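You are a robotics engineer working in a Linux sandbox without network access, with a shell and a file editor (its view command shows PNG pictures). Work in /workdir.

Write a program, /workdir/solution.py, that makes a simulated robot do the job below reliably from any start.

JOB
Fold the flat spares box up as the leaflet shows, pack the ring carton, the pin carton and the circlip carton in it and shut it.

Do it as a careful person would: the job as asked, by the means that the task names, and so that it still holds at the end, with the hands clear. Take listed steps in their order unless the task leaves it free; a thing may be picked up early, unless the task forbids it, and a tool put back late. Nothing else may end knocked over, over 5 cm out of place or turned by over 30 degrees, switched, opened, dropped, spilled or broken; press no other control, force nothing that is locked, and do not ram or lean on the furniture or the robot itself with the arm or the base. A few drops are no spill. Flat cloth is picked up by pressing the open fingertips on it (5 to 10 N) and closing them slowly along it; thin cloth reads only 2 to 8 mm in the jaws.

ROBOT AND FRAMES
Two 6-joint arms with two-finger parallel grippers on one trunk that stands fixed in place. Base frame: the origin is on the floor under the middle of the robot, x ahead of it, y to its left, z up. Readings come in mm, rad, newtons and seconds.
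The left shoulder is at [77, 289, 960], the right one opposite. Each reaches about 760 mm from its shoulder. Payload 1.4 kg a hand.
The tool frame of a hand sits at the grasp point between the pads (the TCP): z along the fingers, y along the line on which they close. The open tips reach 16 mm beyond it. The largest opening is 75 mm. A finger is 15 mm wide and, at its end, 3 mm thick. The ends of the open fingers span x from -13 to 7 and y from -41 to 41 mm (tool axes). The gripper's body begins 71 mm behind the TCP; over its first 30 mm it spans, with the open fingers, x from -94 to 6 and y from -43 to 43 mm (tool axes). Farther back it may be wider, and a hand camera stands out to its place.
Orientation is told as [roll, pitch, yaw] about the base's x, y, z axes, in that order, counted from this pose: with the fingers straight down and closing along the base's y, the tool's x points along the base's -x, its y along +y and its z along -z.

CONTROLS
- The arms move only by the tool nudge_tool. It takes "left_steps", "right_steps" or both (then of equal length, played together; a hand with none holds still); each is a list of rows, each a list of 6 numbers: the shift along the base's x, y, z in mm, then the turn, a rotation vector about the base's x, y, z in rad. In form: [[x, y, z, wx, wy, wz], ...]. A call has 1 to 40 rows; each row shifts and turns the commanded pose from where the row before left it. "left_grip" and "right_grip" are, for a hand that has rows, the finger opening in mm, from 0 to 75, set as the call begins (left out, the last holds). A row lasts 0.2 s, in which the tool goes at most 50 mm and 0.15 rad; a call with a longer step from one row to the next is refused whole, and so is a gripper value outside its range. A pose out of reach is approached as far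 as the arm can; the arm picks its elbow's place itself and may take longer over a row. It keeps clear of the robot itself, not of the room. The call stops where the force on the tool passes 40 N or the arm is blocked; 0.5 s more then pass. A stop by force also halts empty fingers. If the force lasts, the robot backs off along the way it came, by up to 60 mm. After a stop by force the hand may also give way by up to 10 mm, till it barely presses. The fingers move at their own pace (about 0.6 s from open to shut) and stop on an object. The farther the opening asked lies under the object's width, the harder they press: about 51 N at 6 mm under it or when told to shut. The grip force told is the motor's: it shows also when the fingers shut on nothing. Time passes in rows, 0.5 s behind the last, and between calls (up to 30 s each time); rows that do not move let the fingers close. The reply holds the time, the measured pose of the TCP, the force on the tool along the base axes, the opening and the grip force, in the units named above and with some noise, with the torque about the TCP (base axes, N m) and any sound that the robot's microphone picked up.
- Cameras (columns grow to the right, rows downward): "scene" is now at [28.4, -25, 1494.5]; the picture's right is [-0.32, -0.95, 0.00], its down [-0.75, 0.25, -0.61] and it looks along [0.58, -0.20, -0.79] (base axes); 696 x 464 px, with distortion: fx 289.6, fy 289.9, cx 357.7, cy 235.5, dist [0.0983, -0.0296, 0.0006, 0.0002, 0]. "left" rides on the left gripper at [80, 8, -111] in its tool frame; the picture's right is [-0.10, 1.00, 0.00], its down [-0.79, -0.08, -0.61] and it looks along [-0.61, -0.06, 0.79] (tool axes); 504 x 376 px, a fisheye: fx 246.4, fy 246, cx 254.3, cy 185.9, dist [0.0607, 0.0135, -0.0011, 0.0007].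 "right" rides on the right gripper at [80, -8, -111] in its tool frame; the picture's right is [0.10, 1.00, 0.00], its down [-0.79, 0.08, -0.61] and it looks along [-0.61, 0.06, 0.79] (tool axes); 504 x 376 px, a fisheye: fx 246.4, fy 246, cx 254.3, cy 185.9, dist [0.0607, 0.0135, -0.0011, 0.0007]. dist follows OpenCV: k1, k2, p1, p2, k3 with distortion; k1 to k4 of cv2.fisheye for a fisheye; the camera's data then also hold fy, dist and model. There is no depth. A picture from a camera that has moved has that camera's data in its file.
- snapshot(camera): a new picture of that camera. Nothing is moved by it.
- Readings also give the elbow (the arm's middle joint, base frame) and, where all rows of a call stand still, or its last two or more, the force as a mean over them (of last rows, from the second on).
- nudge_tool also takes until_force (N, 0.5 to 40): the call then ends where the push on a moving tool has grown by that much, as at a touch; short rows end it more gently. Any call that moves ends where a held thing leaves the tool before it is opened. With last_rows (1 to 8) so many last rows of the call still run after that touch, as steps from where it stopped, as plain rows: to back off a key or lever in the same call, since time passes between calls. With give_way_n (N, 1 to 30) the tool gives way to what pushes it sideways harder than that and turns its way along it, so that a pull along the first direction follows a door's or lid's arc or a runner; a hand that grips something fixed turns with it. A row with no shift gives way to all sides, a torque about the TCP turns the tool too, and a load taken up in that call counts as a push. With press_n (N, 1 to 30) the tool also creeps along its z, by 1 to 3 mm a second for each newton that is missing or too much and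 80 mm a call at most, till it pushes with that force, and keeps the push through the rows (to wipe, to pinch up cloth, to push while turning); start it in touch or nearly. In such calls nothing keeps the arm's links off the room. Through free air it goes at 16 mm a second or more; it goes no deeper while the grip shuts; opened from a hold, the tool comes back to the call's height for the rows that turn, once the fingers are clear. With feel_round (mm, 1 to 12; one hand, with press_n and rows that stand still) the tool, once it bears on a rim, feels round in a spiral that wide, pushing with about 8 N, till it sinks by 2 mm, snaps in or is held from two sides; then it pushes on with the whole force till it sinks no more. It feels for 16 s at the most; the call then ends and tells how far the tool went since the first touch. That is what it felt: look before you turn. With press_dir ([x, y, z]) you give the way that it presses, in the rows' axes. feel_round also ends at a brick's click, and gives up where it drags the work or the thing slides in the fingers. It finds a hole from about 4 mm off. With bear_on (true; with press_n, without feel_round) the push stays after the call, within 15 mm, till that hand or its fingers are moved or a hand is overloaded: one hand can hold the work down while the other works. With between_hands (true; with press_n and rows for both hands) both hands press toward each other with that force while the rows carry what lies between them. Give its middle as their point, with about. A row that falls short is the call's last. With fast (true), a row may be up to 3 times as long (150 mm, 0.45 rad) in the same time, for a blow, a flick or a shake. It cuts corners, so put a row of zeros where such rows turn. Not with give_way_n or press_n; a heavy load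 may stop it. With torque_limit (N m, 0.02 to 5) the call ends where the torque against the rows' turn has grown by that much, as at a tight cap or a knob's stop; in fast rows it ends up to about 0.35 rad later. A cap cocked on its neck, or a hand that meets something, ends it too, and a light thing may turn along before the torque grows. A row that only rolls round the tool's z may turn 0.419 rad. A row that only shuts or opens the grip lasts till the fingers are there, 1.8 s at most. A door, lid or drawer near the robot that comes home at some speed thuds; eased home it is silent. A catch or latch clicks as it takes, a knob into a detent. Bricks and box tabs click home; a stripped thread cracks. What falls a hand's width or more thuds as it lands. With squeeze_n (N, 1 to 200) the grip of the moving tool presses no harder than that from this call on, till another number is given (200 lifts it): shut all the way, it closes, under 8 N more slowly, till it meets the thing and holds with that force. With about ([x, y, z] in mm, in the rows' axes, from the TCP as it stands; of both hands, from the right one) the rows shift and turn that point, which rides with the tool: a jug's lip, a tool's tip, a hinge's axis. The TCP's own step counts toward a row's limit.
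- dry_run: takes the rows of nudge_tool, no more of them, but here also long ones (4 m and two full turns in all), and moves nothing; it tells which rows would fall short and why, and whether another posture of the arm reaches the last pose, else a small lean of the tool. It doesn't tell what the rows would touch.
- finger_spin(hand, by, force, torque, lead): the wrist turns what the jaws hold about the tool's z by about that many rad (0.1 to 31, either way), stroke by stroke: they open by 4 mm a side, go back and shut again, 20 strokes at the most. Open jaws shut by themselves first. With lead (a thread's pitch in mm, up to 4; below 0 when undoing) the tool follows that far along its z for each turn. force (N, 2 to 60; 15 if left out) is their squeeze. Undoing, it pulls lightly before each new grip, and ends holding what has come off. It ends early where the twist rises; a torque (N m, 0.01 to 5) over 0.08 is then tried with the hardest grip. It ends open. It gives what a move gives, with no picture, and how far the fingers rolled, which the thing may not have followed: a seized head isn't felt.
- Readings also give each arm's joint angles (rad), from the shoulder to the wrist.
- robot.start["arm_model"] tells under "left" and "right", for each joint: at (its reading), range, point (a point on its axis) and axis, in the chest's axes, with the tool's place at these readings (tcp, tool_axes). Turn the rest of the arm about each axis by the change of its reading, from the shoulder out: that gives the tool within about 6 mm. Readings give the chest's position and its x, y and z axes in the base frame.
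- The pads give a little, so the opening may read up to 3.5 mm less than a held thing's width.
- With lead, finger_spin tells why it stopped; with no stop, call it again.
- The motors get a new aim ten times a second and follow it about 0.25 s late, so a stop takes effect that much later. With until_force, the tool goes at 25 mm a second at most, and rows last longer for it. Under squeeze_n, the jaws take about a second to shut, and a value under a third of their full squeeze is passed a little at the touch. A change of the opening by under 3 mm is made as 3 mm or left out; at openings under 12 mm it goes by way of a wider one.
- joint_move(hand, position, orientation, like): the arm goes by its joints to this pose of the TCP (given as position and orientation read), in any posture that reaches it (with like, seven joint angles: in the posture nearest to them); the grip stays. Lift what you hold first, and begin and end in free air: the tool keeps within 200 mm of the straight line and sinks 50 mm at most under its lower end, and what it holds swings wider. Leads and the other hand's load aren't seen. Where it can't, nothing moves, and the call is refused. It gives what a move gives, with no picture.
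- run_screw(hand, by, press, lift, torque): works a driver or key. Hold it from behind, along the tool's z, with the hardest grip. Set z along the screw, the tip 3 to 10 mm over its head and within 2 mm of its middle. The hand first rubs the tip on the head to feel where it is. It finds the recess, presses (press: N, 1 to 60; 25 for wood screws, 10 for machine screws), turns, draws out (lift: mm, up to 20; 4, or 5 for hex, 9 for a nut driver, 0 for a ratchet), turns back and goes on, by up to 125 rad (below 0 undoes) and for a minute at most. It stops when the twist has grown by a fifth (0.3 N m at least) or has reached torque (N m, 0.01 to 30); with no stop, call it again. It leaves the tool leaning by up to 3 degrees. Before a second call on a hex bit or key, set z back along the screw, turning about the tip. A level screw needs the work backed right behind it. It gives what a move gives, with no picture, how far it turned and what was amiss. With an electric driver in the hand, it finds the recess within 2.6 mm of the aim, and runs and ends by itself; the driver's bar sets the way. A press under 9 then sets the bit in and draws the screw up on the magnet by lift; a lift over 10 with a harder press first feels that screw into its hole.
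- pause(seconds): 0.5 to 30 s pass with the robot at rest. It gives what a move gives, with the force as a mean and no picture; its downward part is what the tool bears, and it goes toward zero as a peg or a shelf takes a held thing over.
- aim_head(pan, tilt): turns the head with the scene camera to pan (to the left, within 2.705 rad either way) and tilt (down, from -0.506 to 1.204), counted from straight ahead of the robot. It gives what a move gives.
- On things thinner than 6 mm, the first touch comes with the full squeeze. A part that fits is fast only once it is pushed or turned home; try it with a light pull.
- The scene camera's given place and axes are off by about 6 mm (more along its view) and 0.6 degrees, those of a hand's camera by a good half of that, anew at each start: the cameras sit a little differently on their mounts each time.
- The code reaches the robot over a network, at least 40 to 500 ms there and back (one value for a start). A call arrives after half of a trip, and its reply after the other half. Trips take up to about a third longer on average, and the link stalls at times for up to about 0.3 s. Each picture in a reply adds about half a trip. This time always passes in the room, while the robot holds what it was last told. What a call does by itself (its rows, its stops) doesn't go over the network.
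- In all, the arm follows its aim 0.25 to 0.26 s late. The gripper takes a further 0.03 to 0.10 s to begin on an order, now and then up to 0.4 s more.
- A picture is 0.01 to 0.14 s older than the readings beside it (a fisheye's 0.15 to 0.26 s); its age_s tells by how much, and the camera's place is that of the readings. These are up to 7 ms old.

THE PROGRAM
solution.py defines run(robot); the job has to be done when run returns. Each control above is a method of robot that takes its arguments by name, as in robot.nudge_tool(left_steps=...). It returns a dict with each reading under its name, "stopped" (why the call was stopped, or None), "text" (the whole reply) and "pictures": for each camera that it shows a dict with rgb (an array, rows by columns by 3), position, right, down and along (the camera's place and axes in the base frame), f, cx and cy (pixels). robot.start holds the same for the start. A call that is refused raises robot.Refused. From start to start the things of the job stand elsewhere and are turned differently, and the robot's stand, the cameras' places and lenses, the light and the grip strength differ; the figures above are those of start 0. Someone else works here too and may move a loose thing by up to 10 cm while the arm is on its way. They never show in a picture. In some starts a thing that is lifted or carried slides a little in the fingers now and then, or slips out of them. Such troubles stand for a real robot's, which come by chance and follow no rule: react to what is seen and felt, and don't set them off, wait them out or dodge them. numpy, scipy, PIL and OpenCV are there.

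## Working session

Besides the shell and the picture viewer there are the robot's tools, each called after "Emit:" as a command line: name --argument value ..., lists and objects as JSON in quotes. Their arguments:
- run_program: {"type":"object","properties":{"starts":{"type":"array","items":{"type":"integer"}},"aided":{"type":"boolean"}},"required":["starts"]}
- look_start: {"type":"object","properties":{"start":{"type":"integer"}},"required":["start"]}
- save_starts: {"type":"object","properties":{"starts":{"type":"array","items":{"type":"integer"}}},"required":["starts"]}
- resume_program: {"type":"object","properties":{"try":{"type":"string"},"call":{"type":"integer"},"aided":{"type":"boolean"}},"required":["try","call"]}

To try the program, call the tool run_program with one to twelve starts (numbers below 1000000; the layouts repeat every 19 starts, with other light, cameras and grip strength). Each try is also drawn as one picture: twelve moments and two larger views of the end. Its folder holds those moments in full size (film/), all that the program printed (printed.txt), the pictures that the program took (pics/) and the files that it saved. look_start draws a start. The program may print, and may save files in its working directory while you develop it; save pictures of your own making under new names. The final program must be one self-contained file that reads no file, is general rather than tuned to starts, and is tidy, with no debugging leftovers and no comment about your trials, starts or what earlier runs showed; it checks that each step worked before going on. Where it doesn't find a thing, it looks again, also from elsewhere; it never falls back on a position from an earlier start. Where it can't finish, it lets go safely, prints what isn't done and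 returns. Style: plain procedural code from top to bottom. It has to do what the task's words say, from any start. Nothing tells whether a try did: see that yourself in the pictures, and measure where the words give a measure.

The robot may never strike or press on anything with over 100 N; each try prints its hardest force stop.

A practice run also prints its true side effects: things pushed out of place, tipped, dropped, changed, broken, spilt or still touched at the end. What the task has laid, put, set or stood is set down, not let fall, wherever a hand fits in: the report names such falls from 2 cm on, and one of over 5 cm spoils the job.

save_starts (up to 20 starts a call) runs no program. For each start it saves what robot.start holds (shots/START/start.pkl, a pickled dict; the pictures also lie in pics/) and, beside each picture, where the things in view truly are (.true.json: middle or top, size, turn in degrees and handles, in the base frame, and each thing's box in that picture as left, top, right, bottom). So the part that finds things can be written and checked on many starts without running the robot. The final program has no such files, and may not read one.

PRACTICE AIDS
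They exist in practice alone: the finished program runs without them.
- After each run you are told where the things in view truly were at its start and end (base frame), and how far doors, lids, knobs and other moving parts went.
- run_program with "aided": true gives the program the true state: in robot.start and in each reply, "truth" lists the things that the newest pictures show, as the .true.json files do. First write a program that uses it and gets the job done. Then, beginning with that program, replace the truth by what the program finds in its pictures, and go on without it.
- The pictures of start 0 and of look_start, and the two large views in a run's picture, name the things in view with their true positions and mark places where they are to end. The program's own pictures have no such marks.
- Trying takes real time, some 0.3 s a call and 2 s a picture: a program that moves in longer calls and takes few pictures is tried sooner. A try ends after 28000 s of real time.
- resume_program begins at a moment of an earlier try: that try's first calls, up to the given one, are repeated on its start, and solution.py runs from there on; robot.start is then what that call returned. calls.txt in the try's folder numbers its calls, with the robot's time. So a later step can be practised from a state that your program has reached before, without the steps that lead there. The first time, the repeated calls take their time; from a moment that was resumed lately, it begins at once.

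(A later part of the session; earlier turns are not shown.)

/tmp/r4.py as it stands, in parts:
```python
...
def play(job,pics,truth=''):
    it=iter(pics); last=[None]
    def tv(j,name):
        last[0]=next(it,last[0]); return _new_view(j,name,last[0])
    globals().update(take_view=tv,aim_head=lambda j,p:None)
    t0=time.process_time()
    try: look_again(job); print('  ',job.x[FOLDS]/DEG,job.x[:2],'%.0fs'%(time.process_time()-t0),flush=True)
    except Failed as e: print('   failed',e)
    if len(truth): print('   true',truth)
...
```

```bash
cd /workdir && ls src dev && wc -l src/* && cat build.py && cat dev/common.py
```

```text
dev:
a1.py
aimwhy.py
all.py
bench.py
bench_show.py
blocked.py
bodyfit.py
bodyfit2.py
cache.py
calls.py
carton_track.py
common.py
dbg_lid.py
detect.py
detect2.py
dry.py
ed.py
errfit.py
exp1.py
exp2.py
exp3.py
feats.py
fing.py
flatfit.py
front.py
front4.py
front5.py
gains.py
geo.py
kin.py
lagfit.py
leads.py
lib.py
lidlib.py
lidwhy.py
lifts.py
maps.py
mont.py
offline.py
pic.py
pinches.py
pinslide.py
plans.py
press.py
pressmap.py
pressmap2.py
pry.py
pry1.py
pry2.py
rate.py
rect.py
refine.py
relook.py
replay.py
reroll.py
resets.py
roll.py
roll1.py
roll2.py
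roll3.py
rollstat.py
rollsum.py
rolltrace.py
scan.py
shutcheck.py
sides.py
sil.py
slip.py
src_old
src_old2
stiff.py
stuck.py
tables.py
top.py
trace.py
tune.py
tune2.py
tune3.py
why.py
why2.py
why3.py
whypin.py
wingmap.py
x1.py
x2.py
x3.py
x4.py
x5.py
x6.py
x7.py
x8.py
x9.py
y1.py
y2.py
y3.py
y4.py
y5.py
y6.py
y7.py
y8.py
y9.py
z1.py
z2.py

src:
a_base.py
b_state.py
c_vision.py
d_things.py
e_motion.py
f_clear.py
g_survey.py
h_hold.py
i_fold.py
i_pry.py
j_slide.py
k_walls.py
l_lid.py
m_pack.py
n_shut.py
z_dev.py
   303 src/a_base.py
   226 src/b_state.py
   298 src/c_vision.py
   159 src/d_things.py
   200 src/e_motion.py
   215 src/f_clear.py
   189 src/g_survey.py
   174 src/h_hold.py
   271 src/i_fold.py
    72 src/i_pry.py
   208 src/j_slide.py
   330 src/k_walls.py
   196 src/l_lid.py
   196 src/m_pack.py
   235 src/n_shut.py
    93 src/z_dev.py
  3365 total
#!/usr/bin/env python3
"""build.py EXPERIMENT [RUN LABEL]: joins src/*.py and a dev script into solution.py"""
import sys,glob,base64,pickle
parts=[f for f in sorted(glob.glob('/workdir/src/[a-y]_*.py'))]
s=''.join(open(f).read() for f in parts)
if sys.argv[1]!='final':
    res='None'
    if len(sys.argv)>2:
        d=sorted(glob.glob('/workdir/runs/'+(sys.argv[2] if '_' in sys.argv[2] else '%03d_*'%int(sys.argv[2]))))[0]
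        if sys.argv[3][0]=='v':
            v=[v for v in pickle.load(open(d+'/log.pkl','rb'))[1] if v[0]==int(sys.argv[3][1:])][0]
            b=pickle.dumps((v[0],v[4],'x'))
        else: b=open(f'{d}/ckpt_{sys.argv[3]}.pkl','rb').read()
        res=repr((sys.argv[4] if len(sys.argv)>4 else '',base64.b64encode(b).decode())); print('resume',d.split('/')[-1],'call',pickle.loads(b)[0])
    s+='\n\nRESUME = '+res+'\n'+open('/workdir/src/z_dev.py').read()+open('/workdir/dev/common.py').read()+'\n\n'+open(f'/workdir/dev/{sys.argv[1]}.py').read()
open('/workdir/solution.py','w').write(s.rstrip()+'\n')
compile(s,'solution.py','exec')
import os,builtins,dis,types
os.makedirs('/tmp/chk',exist_ok=True); os.chdir('/tmp/chk'); g={'__name__':'x'}; code=compile(s,'solution.py','exec'); exec(code,g)
def names(c):
    for i in dis.get_instructions(c):
        if i.opname=='LOAD_GLOBAL' and i.argval not in g and not hasattr(builtins,i.argval): print('UNDEFINED',i.argval,'in',c.co_name)
    for k in c.co_consts:
        if isinstance(k,types.CodeType): names(k)
names(code)
def tipbox(job,h,T=TIP): return local(box_pose(job.x),tip_place(job,h,T))
def tr(name): return DEV.truth.get(TRUE_NAMES[SHORT.index(name)],{}).get('now',np.nan)
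def tb():
    b=DEV.truth.get('flat spares box'); return b['centre']+[b['yaw'],b['tilt']] if b else [0]*5
def cheat(job):
    for n,k in zip(TRUE_NAMES,PANELS[1:]):
        t=DEV.truth.get(n,{}).get('now')
        if t is not None: expect(job,k.name,t*DEG,1*DEG)
def trs(job=None):
    s=''
    for i,k in enumerate(SHORT):
        t=tr(k); e=job.x[FOLDS][i]/DEG if job else t
        if abs(t-DEV.shown.get(k,0))>2.5 or abs(t-e)>6: s+=' %s %.0f'%(k,t)+('/%.0f'%e if abs(t-e)>2.5 else '')+('MISS' if abs(t-e)>12 else ''); DEV.shown[k]=t
    return s+(' TILT %.0f'%tb()[4] if tb()[4]>1 else '')
DEV.shown={}; DEV.cheat=True; DEV.extra=True; DEV.verbose=False
def snap(job,*names):
    for n in names: take_picture(job,n)
def note(job,hand,tag=''):
    b=tb(); print('%4d %s %s box %.0f %.0f y%.0f (%+.0f %+.0f %+.0f)'%(DEV.calls,hand[0],tag,b[0],b[1],b[3],job.x[0]-b[0],job.x[1]-b[1],wrap(job.x[5]-b[3]*DEG)/DEG)+trs(job))
_glance=glance; _look_again=look_again; _read=read_creases; _fit_share=fit_share
def fit_share(views):
    DEV.share=' '.join('%d/%d'%(v.fit.shown,v.fit.sought) for v in views); return _fit_share(views)
def glance(job,hand):
    try: return _glance(job,hand)
    finally: note(job,hand,DEV.share)
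def look_again(job):
    try: return _look_again(job)
    finally: note(job,'A',DEV.share)
_find_plan=find_plan
def find_plan(job,move):
    t=time.process_time(); name=move.planner.__name__[5:]+' '+getattr(move,'panel',getattr(move,'name',''))
    try: p=_find_plan(job,move)
    finally: t=time.process_time()-t
    B=box_pose(job.x)[1]
    print('%4d >> %s: %s %.1f/%.1f at %s z %s hold %s %s var %.1f %.0fs'%(DEV.calls,name,p.hand[0],getattr(p,'cost',0),p.total,np.round(getattr(p,'at',getattr(p,'slot',0))),(B.T@p.rot[:,2]*100).round(),getattr(p,'spot',[0,0])[:2],(B.T@getattr(p,'hold_rot',B)[:,2]*100).round(),job.variety,t))
    return p
_slide_box=slide_box
def slide_box(job,piece):
    print('%4d >> slide %s at %s from %s to %s'%(DEV.calls,piece.hand[0],piece.spot,(piece.route[0]/[1,1,DEG]).round(),(piece.route[-1]/[1,1,DEG]).round())); _slide_box(job,piece)
_try_move=try_move
def try_move(job,move,attempt):
    ckpt(job,'%d'%DEV.calls,DEV.step,True); _try_move(job,move,attempt)
def _failed(self,*a):
    Exception.__init__(self,*a); print('%4d !! %s'%(DEV.calls,a[0]),trs())
Failed.__init__=_failed
_lean_on=lean_on
def lean_on(job,plan,point,force,rows=5):
    _lean_on(job,plan,point,force,rows)
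    if DEV.verbose: print('       lean',np.array(point,float),force,'at',box_tip(job,plan),trs())
_push_along=push_along
def push_along(job,plan,track,*a):
    r=_push_along(job,plan,track,*a); print('       pushed %.0f%% %.1f N'%(100*r[0]/(len(track.points)-1),np.linalg.norm(r[1])),trs()); return r
DEV_STEPS=[(f.__name__,f) for _,f in STEPS]

def DEVSHOW(job,move,plan,tag):
    arm=job.arms[plan.hand]; way=PANELS[INDEX[move.crease]].way; i,o=pry_tips(job,move,plan.rot,arm.opening); i,o=tipbox(job,plan.hand,i),tipbox(job,plan.hand,o)
    _print('%s%s[w%.1f g%.0f z%.0f I%.0f,%.1f O%.0f,%.1f t%.0f]'%('\n      ' if tag=='press' else '',tag,arm.opening,job.reply[plan.hand+'_grip_force'],job.reply[plan.hand+'_wrist_force'][2],way@i,i[2],way@o,o[2],tr(SHORT[INDEX[move.crease]-1])),end=' ',file=_out,flush=True)
```

```bash
cd /workdir && sed -i 's/try: look_again(job); print/try: _look_again(job); print/' /tmp/r4.py && cat dev/offline.py | head -30; (python3 /tmp/r4.py 0 > /tmp/r4_0.txt 2>&1 &) ; timeout 560 python3 /tmp/r4.py 1 > /tmp/r4_1.txt 2>&1; cat /tmp/r4_0.txt /tmp/r4_1.txt
```

```text
"""loads the built solution without running it; make(start) gives a job at the true layout"""
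import sys,pickle,json,glob,os
os.chdir('/tmp'); src=open('/workdir/solution.py').read(); exec(compile(src,'solution.py','exec')); print=_print
def make(s):
    st=pickle.load(open(f'/workdir/shots/{s}/start.pkl','rb')); job=new_job(SimpleNamespace(start=st))
    T={}
    for f in glob.glob(f'/workdir/shots/{s}/**/*.true.json',recursive=True):
        for t in json.load(open(f))['things']: T[t['name']]=t
    b=T['flat spares box']; job.x[[0,1,5]]=*b['centre'][:2],b['yaw']*DEG
    view=_new_view(job,'scene',st['pictures']['scene']); find_leaflet(job,view)
    job.table=(np.array([-500.,-1000]),10.,np.ones((200,200),np.float32))
    job.cartons={k[:-7]:(np.array(t['centre']),spin(2,t['yaw']*DEG)) for k,t in T.items() if 'carton' in k}
    for h in HANDS: job.arms[h].q=solve_joints(h,*park_pose(h))[0]
    return job
def load(run,label):
    d=glob.glob(f'/workdir/runs/{run}*')[0]; n,state,_=pickle.load(open(f'{d}/ckpt_{label}.pkl','rb'))
    state.setdefault('tried',[])
    return SimpleNamespace(robot=None,reply={},**state)
def views_of(run):
    d=glob.glob(f'/workdir/runs/{run}*')[0]; log,views=pickle.load(open(d+'/log.pkl','rb')); out=[]
    for c,name,pic,buf,state,truth in views:
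        out.append(SimpleNamespace(call=c,name=name,pic=dict(pic,rgb=cv2.imdecode(buf,1)),job=SimpleNamespace(robot=None,reply={},**state),truth=truth))
    return log,out
143
   [ 89.  90.  91.  88.  89.  83.  89.  80. 100.  90.  92.  66.  89.  86.] [394.  84.] 50s
143
   [ 89.  90.  91.  88.  88.  82.  89.  80. 100.  89.  92.  65.  89.  86.] [394.  85.] 52s
153
   [81. 76. 79. 74. 81. 87.  0.  0.  0.  0.  0. -0. -0.  0.] [449. 119.] 11s
118_start131 631
   [ 89.  90.  91.  88.  89.  90.  91.  80.  99.  76. 102.  44.  88.  87.] [431.  48.] 45s
114_start124 635
   [88. 89. 90. 87. 88. 90. 90. 80. 99. 56. 28. 44. 87. 95.] [400.  70.] 35s
   true [89. nan 92. nan nan 91. nan nan nan 48. 32. 46. 87. 89.]
114_start125 632
   [ 87.  89.  91.  88.  89.  87.  90.  80. 100.  55.  30.  47.  88.  91.] [427.  15.] 33s
   true [ nan  90.  91.  nan  nan  91.  90.  79. 100.  49.  33.  48.  89.  90.]
118_start139 483
   [88. 89. 92. 87. 89. 91. 91. 79. 99. 19. 26. 46. 89. 85.] [435. 111.] 10s
   true [89. nan 92. 89. 90. 92. nan 80. nan 20. 25. 46. 89. 89.]
113_start87 609
   [90. 90. 83. 87. 89. 92. 90. 80. 99. 87. 92. 55. 88. 87.] [423.  58.] 34s
   true [nan nan 90. 90. nan nan nan nan nan 88. 94. nan nan nan]
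118_start133 359
   [ 92. 113.  73.  87. 102.  80.  93.  74.  85.   0.   0.  -0.  -0.   0.] [435. 191.] 47s
   true [ 89.  90.  73.  89.  nan  80.  90.  79. 100.   0.  -0.   0.   0.   0.]
118_start131 654
   [89. 90. 91. 88. 89. 90. 91. 80. 99. 84. 94. 53. 77. 87.] [428.  53.] 14s
   true [nan 90. 89. 90. nan nan nan nan nan 88. 95. nan nan nan]
```

```bash
cd /workdir && sleep 20; cat /tmp/r4_0.txt; grep -n -E '^ ?(3[3-7][0-9]) ' runs/118_start133/out.txt | cut -c1-220; grep -n -E '^ ?(6[2-5][0-9]) ' runs/118_start131/out.txt | cut -c1-220; diff <(sed -n '/^def look_again/,/^def view_pose/p' /tmp/final_a.py) /dev/null
```

```text
143
   [ 89.  90.  91.  88.  89.  83.  89.  80. 100.  90.  92.  66.  89.  86.] [394.  84.] 50s
143
   [ 89.  90.  91.  88.  88.  82.  89.  80. 100.  89.  92.  65.  89.  86.] [394.  85.] 52s
153
   [81. 76. 79. 74. 81. 87.  0.  0.  0.  0.  0. -0. -0.  0.] [449. 119.] 11s
118_start131 631
   [ 89.  90.  91.  88.  89.  90.  91.  80.  99.  76. 102.  44.  88.  87.] [431.  48.] 45s
   true [nan 90. 90. 90. nan nan nan nan nan 88. 95. nan nan nan]
118_start133 345
   [ 91. 109.  74.  87.  80.  76.  84.  81.  90.   0.   0.  -0.  -0.   0.] [436. 188.] 42s
71: 337 !! the right hand cannot reach where it is needed  s- 89 fe- 90 s+ 89 fe+ 90 fr 91 rim 75 in 105
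72: 347 A 217/220 box 441 187 y-8 (-4 +1 +1) fe- 90/115MISS rim 77/83 in 102/93
73: 347 >> roll inner: r 2.3/3.1 at 0 z [ 61.  -0. -79.] hold [ 0. 40.] [ 29. -52. -80.] var 0.5 1s
74: 351 r 60/69 box 441 186 y-8 (-4 +4 +1) fe- 90/115MISS in 101/93
76: 353 !! the inner wall has not curled over 
77: 361 A 219/222 box 440 188 y-8 (-4 +2 +0) fe- 90/113MISS in 100/90
78: 361 >> slide l at [-95.8   0.   24. ] from [436. 190.  -8.] to [440.  60.   0.]
79: 363 l 105/136 box 440 188 y-8 (-4 +3 +0) in 100/90
80: 371 l 106/136 box 451 56 y0 (-1 +4 +1) in 100/90
81: 371 >> roll inner: r 0.6/1.8 at 12 z [ 26.  -0. -97.] hold [ 0. 40.] [ 18. -65. -74.] var 1.0 5s
82: 375 r 53/60 box 451 56 y0 (-1 +7 +0) fe- 90/112MISS in 100/90
84: 377 !! the inner wall has not curled over 
130: 635 A 167/213 box 432 51 y30 (-4 +2 +0) lid 95/38MISS
131: 635 >> shut flap: l 0.5/1.1 at -30.0 z [ 17.  -0. -98.] hold [-25. -69.] [ 21.  49. -85.] var 0.5 0s
132: 639 r 80/135 box 432 51 y30 (-4 +2 +0) rim 90/80 in 89/99 lid 95/37MISS
133: 648 !! the box does not look as it should 
134: 648 l 135/171 box 432 51 y30 (-4 +2 +0) rim 92/80MISS in 89/99 lid 95/37MISS
135: 656 A 253/262 box 432 51 y30 (-4 +2 +0)
1,21d0
< def look_again(job):
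<     """With the hands parked, finds where the box is and how it is folded. Returns the head camera's view."""
<     loosen(job, 4, 5 * DEG)
<     aim_head(job, heading_of(job.x))
<     views, fits = [take_view(job, name) for name in ("scene", *HANDS)], []
<     for folds in fold_guesses(job):
<         trial = twin(job)
<         trial.x[FOLDS] = folds
<         read_creases(trial, views)
<         doubt(trial, 1 + np.flatnonzero((crease_spreads(job) > 9 * DEG) | (job.x[FOLDS] > 30 * DEG)), 12 * DEG)
<         fits.append((read_creases(trial, views), fit_share(views[:1]), trial))
<     _, share, trial = max(fits, key=lambda fit: fit[0])
<     if share > 0.85:
<         job.x, job.cov = trial.x, trial.cov
<     else:
<         locate_box(job, job.x[:2], 200, job.x[5] + np.arange(-60, 61, 4) * DEG)
<         read_creases(job, views)
<     return views[0]
< 
< 
< def view_pose(job, hand, target, distance, twist=0.0, sideways=0.0):
```

```bash
cd /workdir && cat src/n_shut.py && sed -n '/^def read_creases/,$p' src/c_vision.py
```

```text
# ---------------------------------------------------------------- shutting the lid

TUCK_LID = 64 * DEG  # the lid's angle at which the flap is pushed over the front wall


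def lid_track(job, u, bases, count, every=1):
    """Tool poses (candidate, stage) in which the open hand's front finger brings the lid up and over till it is ajar."""
    back, lid = fold(job, "back") / DEG, fold(job, "lid") / DEG
    edge = place(present_panels(job)[INDEX["lid"]], [0, 252.6, 0])[2] - table_height(job)
    pitch = np.interp(edge, [60, 76], [-22, -36])
    # Rows: back wall, lid and the hand's pitch in degrees, the finger's depth past the lid's edge, and its push.
    # The finger goes low early: from higher up it would bend the lid first, and the wings would jam on the back ears.
    rows = np.array([(back, lid, pitch, 22, 0.8), (max(45, back + 5), max(24, lid), -36, 75, 1.5),
                     (88, max(24, lid), -36, 80, 2.2), (90, max(52, lid + 3), -34, 70, 1.6)])
    table = between(rows, np.interp(np.linspace(*rows[[0, 3], :2].sum(1), count), rows[:, :2].sum(1), range(4)))
    stages = [folded(job, dict(back=row[0] * DEG, lid=row[1] * DEG)) for row in table]
    box = box_pose(job.x)[1]
    turns = table[:, 2:3] * DEG * box[:, 0]
    rots = turn(turns) @ bases[:, None]
    points = claw_points(WIDE, [-np.sign(bases[0, :, 1] @ box[:, 1])])[::every]
    lids = [poses[INDEX["lid"]] for poses in stages]
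    positions = [touch_positions(rots[:, k], points, place(lid, [u, 252.6, 0]), lid[1][:, 1], lid[1][:, 2], table[k, 3])[0]
                 for k, lid in enumerate(lids)]
    normals = np.array([lid[1][:, 2] for lid in lids])
    return SimpleNamespace(stages=stages, points=np.stack(positions, 1), rots=rots, turns=turns, normals=normals,
                           forces=table[:, 4:] * normals, steering=0.08)


def lid_stop(job, position, rot, angle):
    """The tool's position, in line with position, at which its rear finger stands just behind the back wall
    and its front finger holds the lid down to angle."""
    box = box_pose(job.x)
    claws = turned(box[1].T @ rot, claw_points(WIDE))
    front = claws[:, 1] < np.median(claws[:, 1])
    v = WALL_V + 5 - claws[~front, 1].min()
    out = np.array([0, np.cos(angle), np.sin(angle)])
    height = (HALF_CARD - ((claws[front] + [0, v - WALL_V, -WALL_H]) @ out).min()) / out[2]
    return place(box, [local(box, position)[0], v, height])


def tuck_track(job, u):
    """The track on which a fingertip pushes the flap upright."""
    back, lid, flap = (fold(job, name) for name in ("back", "lid", "flap"))
    stages = [folded(job, dict(flap=angle)) for angle in np.linspace(flap, 1.5 * np.pi - back - lid, 12)]
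    inward = box_pose(job.x)[1][:, 1]
    points = np.array([place(poses[INDEX["flap"]], [u, 292, -HALF_CARD]) for poses in stages]) - 8 * EZ
    points[:, 2] = np.maximum(points[:, 2], job.x[2] + 55)
    return SimpleNamespace(points=np.vstack([points, points[-1] + 6 * inward]), normals=np.tile(inward, (13, 1)),
                           forces=np.outer([*np.linspace(1, 3.5, 12), 4], inward), steering=0.08)


def tuck_choices(job, hand):
    inward = box_pose(job.x)[1][:, 1]
    rots = tool_choices(heading_of(inward), [15], np.arange(-36, 37, 12), [90, 270])
    tips = TIP + 2.5 * np.sign(rots[:, :, 1] @ inward)[:, None] * EY
    us = np.repeat([-20, 0, 20], len(rots))
    rots, tips = np.tile(rots, (3, 1, 1)), np.tile(tips, (3, 1))
    points = in_box(job, us[:, None, None] * EX + [[0, -100, 76], [0, -56, 62]])
    stages = [folded(job, dict(back=np.pi / 2, lid=TUCK_LID, flap=flap * DEG)) for flap in (57, 115)]
    rated = path_costs(job, hand, points - np.einsum("nij,nj->ni", rots, tips)[:, None], np.repeat(rots[:, None], 2, 1),
                       0, stages, 4 * inward, ("flap", "lid", *FRONT_PANELS), FINGER_SIDE != 0)
    rated.rots, rated.tips, rated.us = rots[rated.keep], tips[rated.keep], us[rated.keep]
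    rated.costs += 1 + rated.rots[:, 2, 2] + 0.005 * np.abs(rated.us)
    return rated


def plan_shut(job, move):
    tucks, options = {hand: tuck_choices(job, hand) for hand in HANDS}, []
    touched = ["lid", "flap", "back", "back ear-", "back ear+"]
    for u, twist in grid_points([-30, 0, 30], [90, 270], [0])[:, :2]:
        bases = tool_choices(box_heading(job, -EY), [0], np.arange(-30, 31, 10), [twist])
        track = lid_track(job, u, bases, 7, 3)
        start = track.points[:, :1] - 35 * track.rots[:, :1, :, 2] - 8 * track.normals[0]
        stops = [[lid_stop(job, position, rot, angle) for angle in (TUCK_LID, np.pi / 2)]
                 for position, rot in zip(track.points[:, -1], track.rots[:, -1])]
        positions, rots = np.concatenate([start, track.points, stops], 1), track.rots[:, [0, *range(7), 6, 6]]
        forces = np.vstack([np.zeros(3), track.forces, -2 * EZ, -6 * EZ])
        for hand in HANDS:
            rated = path_costs(job, hand, positions, rots, WIDE, track.stages[:1] + track.stages, forces, touched,
                               FINGER_SIDE != 0)
            rated.costs += 3 * (1 + bases[rated.keep, 2, 2]) + 0.003 * abs(u)
            tuck = tucks[OTHER[hand]]
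            for i in best_few(rated, 6) if len(tuck.keep) else ():
                costs = (tuck.costs + crowding(arms_gap(tuck.balls, rated.balls[i, -2:]).min(1), 16, 40)
                         + crowding(arms_gap(tuck.aimed, rated.aimed[i, -2:]).min(1), 14, 30))
                k = costs.argmin()
                pusher = SimpleNamespace(hand=OTHER[hand], rot=tuck.rots[k], tip=tuck.tips[k], at=tuck.us[k])
                options.append(SimpleNamespace(hand=hand, cost=rated.costs[i] + costs[k], balls=rated.balls[i, :-2],
                                               aimed=rated.aimed[i, :-2], rot=bases[rated.keep[i]], tip=np.zeros(3), at=u,
                                               points=track.points[0], forces=track.forces, pusher=pusher))
    return pair_up(job, options, "rim", track.stages)


def bring_lid_over(job, plan):
    hand = plan.hand
    track = lid_track(job, plan.at, plan.rot[None], 20)
    rot = track.rots[0, 0]
    travel(job, hand, (track.points[0, 0] - 35 * rot[:, 2] - 8 * track.normals[0], rot), WIDE)
    glance(job, hand)
    track = lid_track(job, plan.at, plan.rot[None], 20)
    track.points = track.points[0]
    slide(job, hand, (track.points[0] - 6 * track.normals[0], track.rots[0, 0]), 8)
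    expect(job, "back", 70 * DEG, 15 * DEG)
    expect(job, "lid", 40 * DEG, 15 * DEG)
    if push_along(job, plan, track, 30, 1, 25)[0] < 17:
        raise Failed("the lid did not come over")
    plan.rot = track.rots[0, -1]
    expect(job, "back", 88 * DEG, 2 * DEG)
    expect(job, "lid", 52 * DEG, 5 * DEG)
    expect(job, "flap", min(fold(job, "flap"), 65 * DEG), 6 * DEG)


def lower_lid(job, plan, angle, force):
    """Presses the lid down to an angle. Returns the force that it last took."""
    here, down = tool_pose(job, plan.hand)[0], np.tile(-EZ, (4, 1))
    goal = lid_stop(job, here, plan.rot, angle)
    track = SimpleNamespace(points=np.linspace([*goal[:2], here[2]], goal, 4), normals=down, forces=force * down, steering=0.05)
    expect(job, "lid", angle, 4 * DEG)
    return push_along(job, plan, track, 12, 4, 15)[1] if here[2] > goal[2] + 1 else force * down[0]


def set_lid_ajar(job, plan):
    """Holds the lid so high that the upright flap clears the front wall, and corrects it by eye."""
    force = lower_lid(job, plan, TUCK_LID, 1.6)
    for _ in range(4):
        glance(job, plan.pusher.hand)
        miss = fold(job, "back") + fold(job, "lid") - np.pi / 2 - TUCK_LID
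        if abs(miss) < 2.5 * DEG:
            return
        goal = tool_pose(job, plan.hand)[0] + np.clip(70 * miss, -8, 14) * EZ
        through(job, plan.hand, [goal] * 2, plan.rot, plan.tip, [force] * 2, rest=1)
        expect(job, "lid", fold(job, "lid") - miss, 5 * DEG)
    glance(job, plan.pusher.hand)


def draw_back(job, hand, offsets):
    """Takes a hand off the box through offsets in the box frame, as far as it reaches."""
    position, rot = tool_pose(job, hand)
    job.arms[hand].holds = None
    points = position + np.array(offsets) @ box_pose(job.x)[1].T
    reached = np.cumprod(motor_joints(job, hand, points, np.tile(rot, (len(points), 1, 1)))[1] > 0) > 0
    if reached.any():
        through(job, hand, points[reached], rot, np.zeros(3), free=True)
    if not reached.all():
        stand_off(job, hand, 20)


def tuck_flap(job, plan):
    """While one hand holds the lid ajar, the other pushes the flap upright and keeps it so till it is in the box."""
    pusher, holder = plan.pusher, job.arms[plan.hand]
    draw_back(job, pusher.hand, [(0, 0, 0), (0, -2, 3), (0, -14, 8), (0, -28, 16), (0, -40, 24)])
    travel(job, pusher.hand, at_tip(in_box(job, [pusher.at, -100, 76]), pusher.rot, pusher.tip))
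    loosen(job, 5)
    set_lid_ajar(job, plan)
    track = tuck_track(job, pusher.at)
    slide(job, pusher.hand, at_tip(track.points[0] - 5 * track.normals[0], pusher.rot, pusher.tip), 8, tip=pusher.tip)
    holder.holds, holder.hold_aim = np.zeros(3), holder.aim.copy()
    pusher.force = push_along(job, pusher, track, 9, 1.5, 12)[1]
    holder.holds = None
    reach = box_tip(job, pusher)[1]
    if reach < -60:
        raise Failed("the flap did not go over the front wall")
    for angle, back in ((70, 2.5), (75, 4.25), (80, 5.5)):
        lean_on(job, pusher, [pusher.at, reach - back, 56], [0, 3.5, 0], 2)
        lower_lid(job, plan, angle * DEG, 4)
    draw_back(job, pusher.hand, [(0, -1, 0), (0, -5, 3), (0, -14, 10), (0, -25, 25)])


def expect_shut(job, spread):
    for name, angle in (("back", 88), ("lid", 93), ("flap", 86)):
        expect(job, name, angle * DEG, spread)


def shut_lid(job, move, plan):
    take_hold(job, plan)
    bring_lid_over(job, plan)
    tuck_flap(job, plan)
    lower_lid(job, plan, 92 * DEG, 5)
    wait(job, 3)
    draw_back(job, plan.hand, [(0, min(up, 10), up) for up in (1, 3, 5, 8, 11, 14, 18, 22, 35, 50)])
    expect_shut(job, 20 * DEG)


def is_shut(job):
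    """With the hands clear, looks whether the lid lies on the box and hides the cartons."""
    let_go(job)
    doubt(job, PANELS[INDEX["flap"]].line, 20 * DEG)
    view, shut = look_again(job), twin(job)
    expect_shut(shut, 2 * DEG)
    loosen(shut, 5)
    if fit_views(shut, [view]) > view_support(job, view) - 5 and fit_share([view]) > 0.9:
        job.x, job.cov = shut.x, shut.cov
    return (fold(job, "back") + fold(job, "lid") > 172 * DEG
            and not any(find_carton(job, view, name, job.x[:3], 90) for name in CARTON_SIZE))


def shut_box(job):
    move = SimpleNamespace(planner=plan_shut, player=shut_lid, liked=FLAT_STANDS + WING_STANDS, fair=1.8, panel="flap")
    for attempt in range(7):
        try_move(job, move, attempt)
        if is_shut(job):
            return
        if attempt % 2 and min(fold(job, "flap") - 43 * DEG, fold(job, "wing-") - 76 * DEG, fold(job, "wing+") - 76 * DEG) < 0:
            fold_wings(job)
    raise Failed("the lid does not stay shut")


# ---------------------------------------------------------------- the job

STEPS = [("finding the flat box", survey),
         ("standing the side walls up", raise_sides),
         ("folding the ears in", fold_ears),
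         ("raising the front wall", raise_front),
         ("rolling the inner wall over till its tabs click", lock_front),
         ("squaring the back ears", square_back_ears),
         ("raising the back wall", raise_back),
         ("folding the lid's wings and flap", fold_wings),
         ("packing the cartons", pack_cartons),
         ("shutting the lid", shut_box)]


def run(robot):
    job = new_job(robot)
    for k, (_, step) in enumerate(STEPS):
        try:
            step(job)
        except (Failed, robot.Refused) as trouble:
            print(f"Stopped, as {trouble}. Not done: {'; '.join(what for what, _ in STEPS[k:])}.")
            break
    else:
        print("The box is folded, packed and shut.")
    try:
        let_go(job)
    except (Failed, robot.Refused) as trouble:
        print(f"The hands are not both clear, as {trouble}.")
def read_creases(job, views):
    """Fits the box to several views, searching for each crease that is in doubt. Returns its support."""
    for k in np.flatnonzero(crease_spreads(job) > 9 * DEG):
        if PANELS[k + 1].name != "inner":
            read_crease(job, views, PANELS[k + 1].name)
    return fit_views(job, views)


def finger_outline(opening):
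    """Points on the fingers' outline as their own camera sees it, with the edges' directions and outsides."""
    rows = []
    for side in (1, -1):
        for z in np.arange(13.0, -10, -2):
            back, front = (np.interp(-z, -FINGER[:, 0], FINGER[:, k]) for k in (1, 2))
            thick = 3 + 0.05 * (16 - z) + 0.003 * (16 - z) ** 2
            rows.append([back, side * opening / 2, z, 0.8, 0, 1, 0, -side, 0])
            rows.append([front, side * (opening / 2 + thick), z, -0.08, -side * 0.15, 1, 0, side, 0])
        for y in (1.0, 1.4, 1.8):
            rows.append([6, side * (opening / 2 + y), 16, 0, 1, 0, 0, 0, 1])
    rows = np.array(rows)
    return rows[:, :3], rows[:, 3:6], rows[:, 6:]


def fit_fingers(job, hand, picture):
    """Finds how the hand's camera sits on its mount from where it sees the open fingers."""
    points, along, away = finger_outline(job.arms[hand].opening)
    light = np.exp(colour_maps(picture)[1])
    slope = np.eye(len(job.x))[ARM[hand]][-6:]
    prior = slope @ job.cov @ slope.T
    weight = np.linalg.inv(prior)
    change = np.zeros(6)
    for spread in (7.0, 5.0, 3.0, 2.0, 1.5, 1.5):
        camera = shifted_camera(camera_mount(job, hand), change)
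        pixels = project(picture, camera, points)
        gradient = np.stack([project(picture, camera, points + e) - pixels for e in np.eye(3)], -1)
        normal = unit(np.einsum("nij,nj->ni", gradient, along)[:, ::-1] * [1, -1])
        normal *= np.sign(np.einsum("ni,nij,nj->n", normal, gradient, away))[:, None]
        g = np.einsum("ni,nij->nj", normal, gradient)
        offsets = np.arange(-2.5 * spread - 1, 2.5 * spread + 1.1, 0.5)
        profile = sample(light, pixels[:, None] + normal[:, None] * offsets[:, None])
        rise = (profile[:, 4:] - profile[:, :-4]) / 150 * (profile[:, :-4] < 120)
        found, ok = strongest(offsets[2:-2], np.nan_to_num(rise), np.full(len(points), spread), 0.1)
        slopes = np.hstack([-g, -np.cross(points - camera[0], g)])
        step = np.zeros(6)
        for tolerance in (spread, spread / 2):
            trust = ok / (1 + ((found - slopes @ step) / tolerance) ** 2) ** 2 / 0.8 ** 2
            posterior = np.linalg.inv(weight + slopes.T @ (slopes * trust[:, None]))
            step = posterior @ (slopes.T @ (trust * found) - weight @ change)
        change = change + step
    share = (ok & (np.abs(found) < 1.2)).mean()
    if share > 0.7:
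        absorb(job, slope, prior, change, posterior)
    return share > 0.7
```

```bash
cd /workdir && sleep 45; tail -8 /tmp/r4_0.txt; for s in 144 147; do echo == $s; ls runs/120_start$s | head -20; grep -n -i -E 'stop|force' runs/120_start$s/calls.txt | grep -v until | head -10 | cut -c1-260; wc -l runs/120_start$s/calls.txt; done
```

```text
   [ 91. 109.  74.  87.  80.  76.  84.  81.  90.   0.   0.  -0.  -0.   0.] [436. 188.] 42s
   true [ 89.  90.  73.  nan  nan  80.  90.  77. 102.   0.  -0.   0.   0.   0.]
121_start153 520
   [89. 90. 91. 88. 88. 89. 91. 80. 99. 18. 25. 46. 88. 87.] [456. 108.] 8s
   true [89. nan 92. 89. nan 90. nan nan nan 20. 23. 46. 88. 90.]
118_start136 552
   [89. 90. 93. 88. 89. 94. 91. 81. 99. 19. 26. 45. 86. 87.] [426. 125.] 9s
   true [89. nan 91. 89. nan 92. nan 81. 98. 20. 24. 46. 87. 90.]
== 144
calls.txt
film
film.png
pics
printed.txt
solution.py
676 runs/120_start144/calls.txt
== 147
calls.txt
film
film.png
pics
printed.txt
solution.py
651 runs/120_start147/calls.txt
```

```bash
cd /workdir && sed -n '1,12p' runs/120_start144/calls.txt | cut -c1-250; for s in 144 147; do echo == $s; cut -c1-400 runs/120_start$s/calls.txt | grep -v -E 'snapshot|aim_head' | awk '{print $NF}' | sort | uniq -c | sort -rn | head -5; done
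```

```text
1 3.0 s nudge_tool
2 4.3 s aim_head
3 4.4 s snapshot
4 7.9 s nudge_tool
5 8.9 s pause
6 9.0 s snapshot
7 12.7 s nudge_tool
8 13.8 s pause
9 13.9 s snapshot
10 20.4 s nudge_tool
11 21.5 s pause
12 21.6 s snapshot
== 144
    443 nudge_tool
     65 pause
== 147
    454 nudge_tool
     31 pause
```

```bash
cd /workdir && ./build.py final && cp solution.py /tmp/final_b.py && wc -l solution.py && python3 -m pyflakes solution.py 2>/dev/null | head
```

```text
3272 solution.py
```

Emit:
run_program --starts '[154,155,156,157,158,159,160,161,162,163,164,165]'

```text
start 154: the program ran to its end; ended at 1446 s after 705 calls; force stops 0; side effects: none; picture: runs/122_start154/film.png
truly, at the start (base frame, mm): flat spares box middle [437.0, 122.0, 741.0], turned 14.0 degrees; ring carton middle [409.0, -154.0, 749.0], turned -121.0 degrees; flat spares box inside top [437.0, 124.0, 743.0], turned 14.0 degrees; pin carton middle [487.0, -105.0, 750.0], turned 123.0 degrees; circlip carton middle [289.0, -77.0, 749.0], turned 168.0 degrees; flat spares box left side middle [320.0, 92.0, 741.0], turned to 0.0 degrees (shut 90.0, open 0.0); flat spares box left back ear middle [297.0, 184.0, 741.0], turned to 0.0 degrees (shut 90.0, open 0.0); flat spares box left front ear middle [344.0, -2.0, 741.0], turned to -0.0 degrees (shut 90.0, open 0.0); flat spares box back wall middle [413.0, 215.0, 741.0], turned to -0.0 degrees (shut 90.0, open 0.0); flat spares box left lid wing middle [283.0, 278.0, 741.0], turned to 0.0 degrees (shut 90.0, open 0.0); flat spares box front wall middle [461.0, 29.0, 741.0], turned to -0.0 degrees (shut 90.0, open 0.0); flat spares box lid middle [391.0, 302.0, 741.0], turned to -0.0 degrees (shut 90.0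, open 0.0); flat spares box wall top middle [468.0, 3.0, 741.0], turned to -0.0 degrees (shut 90.0, open 0.0); flat spares box inner wall middle [474.0, -23.0, 741.0], turned to -0.0 degrees (shut 90.0, open 0.0); flat spares box right side middle [554.0, 152.0, 741.0], turned to 0.0 degrees (shut 90.0, open 0.0); flat spares box right back ear middle [530.0, 244.0, 741.0], turned to 0.0 degrees (shut 90.0, open 0.0)
truly, at the end (base frame, mm): flat spares box inside top [417.0, 50.0, 743.0], turned 2.0 degrees; flat spares box back wall middle [415.0, 120.0, 766.0], turned to 90.4 degrees (shut 90.0, open 0.0); flat spares box left lid wing middle [324.0, 49.0, 769.0], turned to 87.8 degrees (shut 90.0, open 0.0); flat spares box lid middle [417.0, 53.0, 787.0], turned to 91.6 degrees (shut 90.0, open 0.0); flat spares box left side middle [320.0, 46.0, 766.0], turned to 89.4 degrees (shut 90.0, open 0.0); flat spares box wall top middle [419.0, -20.0, 790.0], turned to 80.7 degrees (shut 90.0, open 0.0)
truly, parts that move: flat spares box left side turns from 90 (shut) to 0 (open) degrees: 0 at the start, 0 to 136.3 on the way, 89.4 at the end; flat spares box left back ear turns from 90 (shut) to 0 (open) degrees: 0 at the start, -3.6 to 151.8 on the way, 89.9 at the end; flat spares box left front ear turns from 90 (shut) to 0 (open) degrees: -0 at the start, -3.6 to 145 on the way, 89.6 at the end; flat spares box back wall turns from 90 (shut) to 0 (open) degrees: -0 at the start, -0.5 to 90.5 on the way, 90.4 at the end; flat spares box left lid wing turns from 90 (shut) to 0 (open) degrees: 0 at the start, 0 to 151.9 on the way, 87.8 at the end; flat spares box front wall turns from 90 (shut) to 0 (open) degrees: -0 at the start, -0 to 105.9 on the way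, 89.5 at the end; flat spares box lid turns from 90 (shut) to 0 (open) degrees: -0 at the start, -0.1 to 91.6 on the way, 91.6 at the end; flat spares box wall top turns from 90 (shut) to 0 (open) degrees: -0 at the start, -0.9 to 98 on the way, 80.7 at the end
The box is folded, packed and shut.

start 155: the program ran to its end; ended at 1506 s after 680 calls; force stops 0; side effects: none; picture: runs/122_start155/film.png
truly, at the start (base frame, mm): flat spares box middle [465.0, 247.0, 741.0], turned -160.0 degrees; ring carton middle [431.0, -119.0, 749.0], turned -96.0 degrees; flat spares box inside top [466.0, 245.0, 743.0], turned -160.0 degrees; pin carton middle [531.0, -169.0, 750.0], turned 56.0 degrees; circlip carton middle [362.0, -14.0, 749.0], turned 164.0 degrees; flat spares box right side middle [352.0, 205.0, 741.0], turned to 0.0 degrees (shut 90.0, open 0.0); flat spares box right back ear middle [385.0, 116.0, 741.0], turned to 0.0 degrees (shut 90.0, open 0.0); flat spares box right front ear middle [318.0, 297.0, 741.0], turned to -0.0 degrees (shut 90.0, open 0.0); flat spares box back wall middle [498.0, 157.0, 741.0], turned to -0.0 degrees (shut 90.0, open 0.0); flat spares box front wall middle [432.0, 337.0, 741.0], turned to -0.0 degrees (shut 90.0, open 0.0); flat spares box right lid wing middle [427.0, 31.0, 741.0], turned to 0.0 degrees (shut 90.0, open 0.0); flat spares box wall top middle [422.0, 363.0, 741.0], turned to -0.0 degrees (shut 90.0, open 0.0); flat spares box inner wall middle [413.0, 388.0, 741.0], turned to 0.0 degrees (shut 90.0, open 0.0); flat spares box lid middle [530.0, 72.0, 741.0], turned to 0.0 degrees (shut 90.0, open 0.0); flat spares box left side middle [578.0, 289.0, 741.0], turned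 to 0.0 degrees (shut 90.0, open 0.0); flat spares box lid flap middle [560.0, -8.0, 741.0], turned to 0.0 degrees (shut 90.0, open 0.0)
truly, at the end (base frame, mm): flat spares box inside top [433.0, 47.0, 743.0], turned 0.0 degrees; flat spares box left back ear middle [364.0, 113.0, 766.0], turned to 90.9 degrees (shut 90.0, open 0.0); flat spares box back wall middle [434.0, 117.0, 766.0], turned to 88.4 degrees (shut 90.0, open 0.0); flat spares box left lid wing middle [341.0, 50.0, 768.0], turned to 87.8 degrees (shut 90.0, open 0.0); flat spares box lid middle [433.0, 51.0, 786.0], turned to 94.4 degrees (shut 90.0, open 0.0); flat spares box left side middle [337.0, 46.0, 766.0], turned to 89.7 degrees (shut 90.0, open 0.0)
truly, parts that move: flat spares box right side turns from 90 (shut) to 0 (open) degrees: 0 at the start, 0 to 135.1 on the way, 88.8 at the end; flat spares box right back ear turns from 90 (shut) to 0 (open) degrees: 0 at the start, -1.6 to 153.6 on the way, 90.3 at the end; flat spares box right front ear turns from 90 (shut) to 0 (open) degrees: -0 at the start, -1.6 to 133.8 on the way, 89.6 at the end; flat spares box back wall turns from 90 (shut) to 0 (open) degrees: -0 at the start, -1.1 to 90.6 on the way, 88.4 at the end; flat spares box front wall turns from 90 (shut) to 0 (open) degrees: -0 at the start, -0 to 98.2 on the way, 89.5 at the end; flat spares box right lid wing turns from 90 (shut) to 0 (open) degrees: 0 at the start, -0.1 to 156.5 on the way, 89.8 at the end; flat spares box wall top turns from 90 (shut) to 0 (open) degrees: -0 at the start, -0 to 98.7 on the way, 80.6 at the end; flat spares box inner wall turns from 90 (shut) to 0 (open) degrees: 0 at the start, -1.3 to 110.4 on the way, 98.4 at the end
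The box is folded, packed and shut.

start 156: the program ran to its end; ended at 1566 s after 658 calls; force stops 0; side effects: none; picture: runs/122_start156/film.png
truly, at the start (base frame, mm): flat spares box middle [372.0, 136.0, 741.0], turned 2.0 degrees; ring carton middle [448.0, -132.0, 749.0], turned 167.0 degrees; flat spares box inside top [372.0, 137.0, 743.0], turned 2.0 degrees; pin carton middle [535.0, -189.0, 750.0], turned -83.0 degrees; circlip carton middle [525.0, -75.0, 749.0], turned -74.0 degrees; flat spares box back wall middle [369.0, 231.0, 741.0], turned to -0.0 degrees (shut 90.0, open 0.0); flat spares box left side middle [251.0, 132.0, 741.0], turned to 0.0 degrees (shut 90.0, open 0.0); flat spares box left back ear middle [248.0, 227.0, 741.0], turned to 0.0 degrees (shut 90.0, open 0.0); flat spares box front wall middle [375.0, 40.0, 741.0], turned to -0.0 degrees (shut 90.0, open 0.0); flat spares box right side middle [492.0, 140.0, 741.0], turned to 0.0 degrees (shut 90.0, open 0.0); flat spares box right back ear middle [489.0, 235.0, 741.0], turned to 0.0 degrees (shut 90.0, open 0.0); flat spares box lid middle [365.0, 322.0, 741.0], turned to -0.0 degrees (shut 90.0, open 0.0); flat spares box wall top middle [376.0, 13.0, 741.0], turned to -0.0 degrees (shut 90.0, open 0.0); flat spares box inner wall middle [377.0, -14.0, 741.0], turned to -0.0 degrees (shut 90.0, open 0.0); flat spares box left front ear middle [255.0, 34.0, 741.0], turned to -0.0 degrees (shut 90.0, open 0.0); flat spares box left lid wing middle [255.0, 321.0, 741.0], turned to 0.0 degrees (shut 90.0, open 0.0)
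truly, at the end (base frame, mm): flat spares box inside top [418.0, 59.0, 743.0], turned 2.0 degrees; flat spares box left back ear middle [346.0, 124.0, 766.0], turned to 89.7 degrees (shut 90.0, open 0.0); flat spares box back wall middle [416.0, 130.0, 766.0], turned to 87.5 degrees (shut 90.0, open 0.0); flat spares box left lid wing middle [325.0, 60.0, 768.0], turned to 87.8 degrees (shut 90.0, open 0.0); flat spares box lid middle [418.0, 65.0, 787.0], turned to 94.9 degrees (shut 90.0, open 0.0); flat spares box left side middle [321.0, 55.0, 766.0], turned to 89.7 degrees (shut 90.0, open 0.0)
truly, parts that move: flat spares box back wall turns from 90 (shut) to 0 (open) degrees: -0 at the start, -0.8 to 90.7 on the way, 87.5 at the end; flat spares box left side turns from 90 (shut) to 0 (open) degrees: 0 at the start, 0 to 134.2 on the way, 89.7 at the end; flat spares box left back ear turns from 90 (shut) to 0 (open) degrees: 0 at the start, -0.2 to 162.9 on the way, 89.7 at the end; flat spares box front wall turns from 90 (shut) to 0 (open) degrees: -0 at the start, -0 to 99 on the way, 89.4 at the end; flat spares box right side turns from 90 (shut) to 0 (open) degrees: 0 at the start, 0 to 134.2 on the way, 89.1 at the end; flat spares box right back ear turns from 90 (shut) to 0 (open) degrees: 0 at the start, -0.1 to 153.6 on the way, 90.3 at the end; flat spares box lid turns from 90 (shut) to 0 (open) degrees: -0 at the start, -0 to 94.9 on the way, 94.9 at the end; flat spares box wall top turns from 90 (shut) to 0 (open) degrees: -0 at the start, -0 to 97.7 on the way, 87.9 at the end
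The box is folded, packed and shut.

start 157: the program ran to its end; ended at 1867 s after 796 calls; force stops 0; side effects: none; picture: runs/122_start157/film.png
truly, at the start (base frame, mm): flat spares box middle [367.0, 73.0, 741.0], turned 40.0 degrees; ring carton middle [548.0, -103.0, 749.0], turned 148.0 degrees; flat spares box inside top [366.0, 74.0, 743.0], turned 40.0 degrees; pin carton middle [608.0, 44.0, 750.0], turned 177.0 degrees; circlip carton middle [419.0, -175.0, 749.0], turned 180.0 degrees; flat spares box back wall middle [306.0, 146.0, 741.0], turned to -0.0 degrees (shut 90.0, open 0.0); flat spares box right back ear middle [398.0, 223.0, 741.0], turned to 0.0 degrees (shut 90.0, open 0.0); flat spares box right side middle [460.0, 151.0, 741.0], turned to 0.0 degrees (shut 90.0, open 0.0); flat spares box lid middle [247.0, 215.0, 741.0], turned to 0.0 degrees (shut 90.0, open 0.0); flat spares box right lid wing middle [330.0, 289.0, 741.0], turned to 0.0 degrees (shut 90.0, open 0.0); flat spares box left front ear middle [338.0, -79.0, 741.0], turned to -0.0 degrees (shut 90.0, open 0.0); flat spares box left side middle [275.0, -5.0, 741.0], turned to 0.0 degrees (shut 90.0, open 0.0); leaflet middle [443.0, 395.0, 873.0], turned -34.0 degrees; flat spares box left back ear middle [214.0, 68.0, 741.0], turned to 0.0 degrees (shut 90.0, open 0.0); flat spares box front wall middle [429.0, 0.0, 741.0], turned to -0.0 degrees (shut 90.0, open 0.0); flat spares box lid flap middle [192.0, 281.0, 741.0], turned to 0.0 degrees (shut 90.0, open 0.0)
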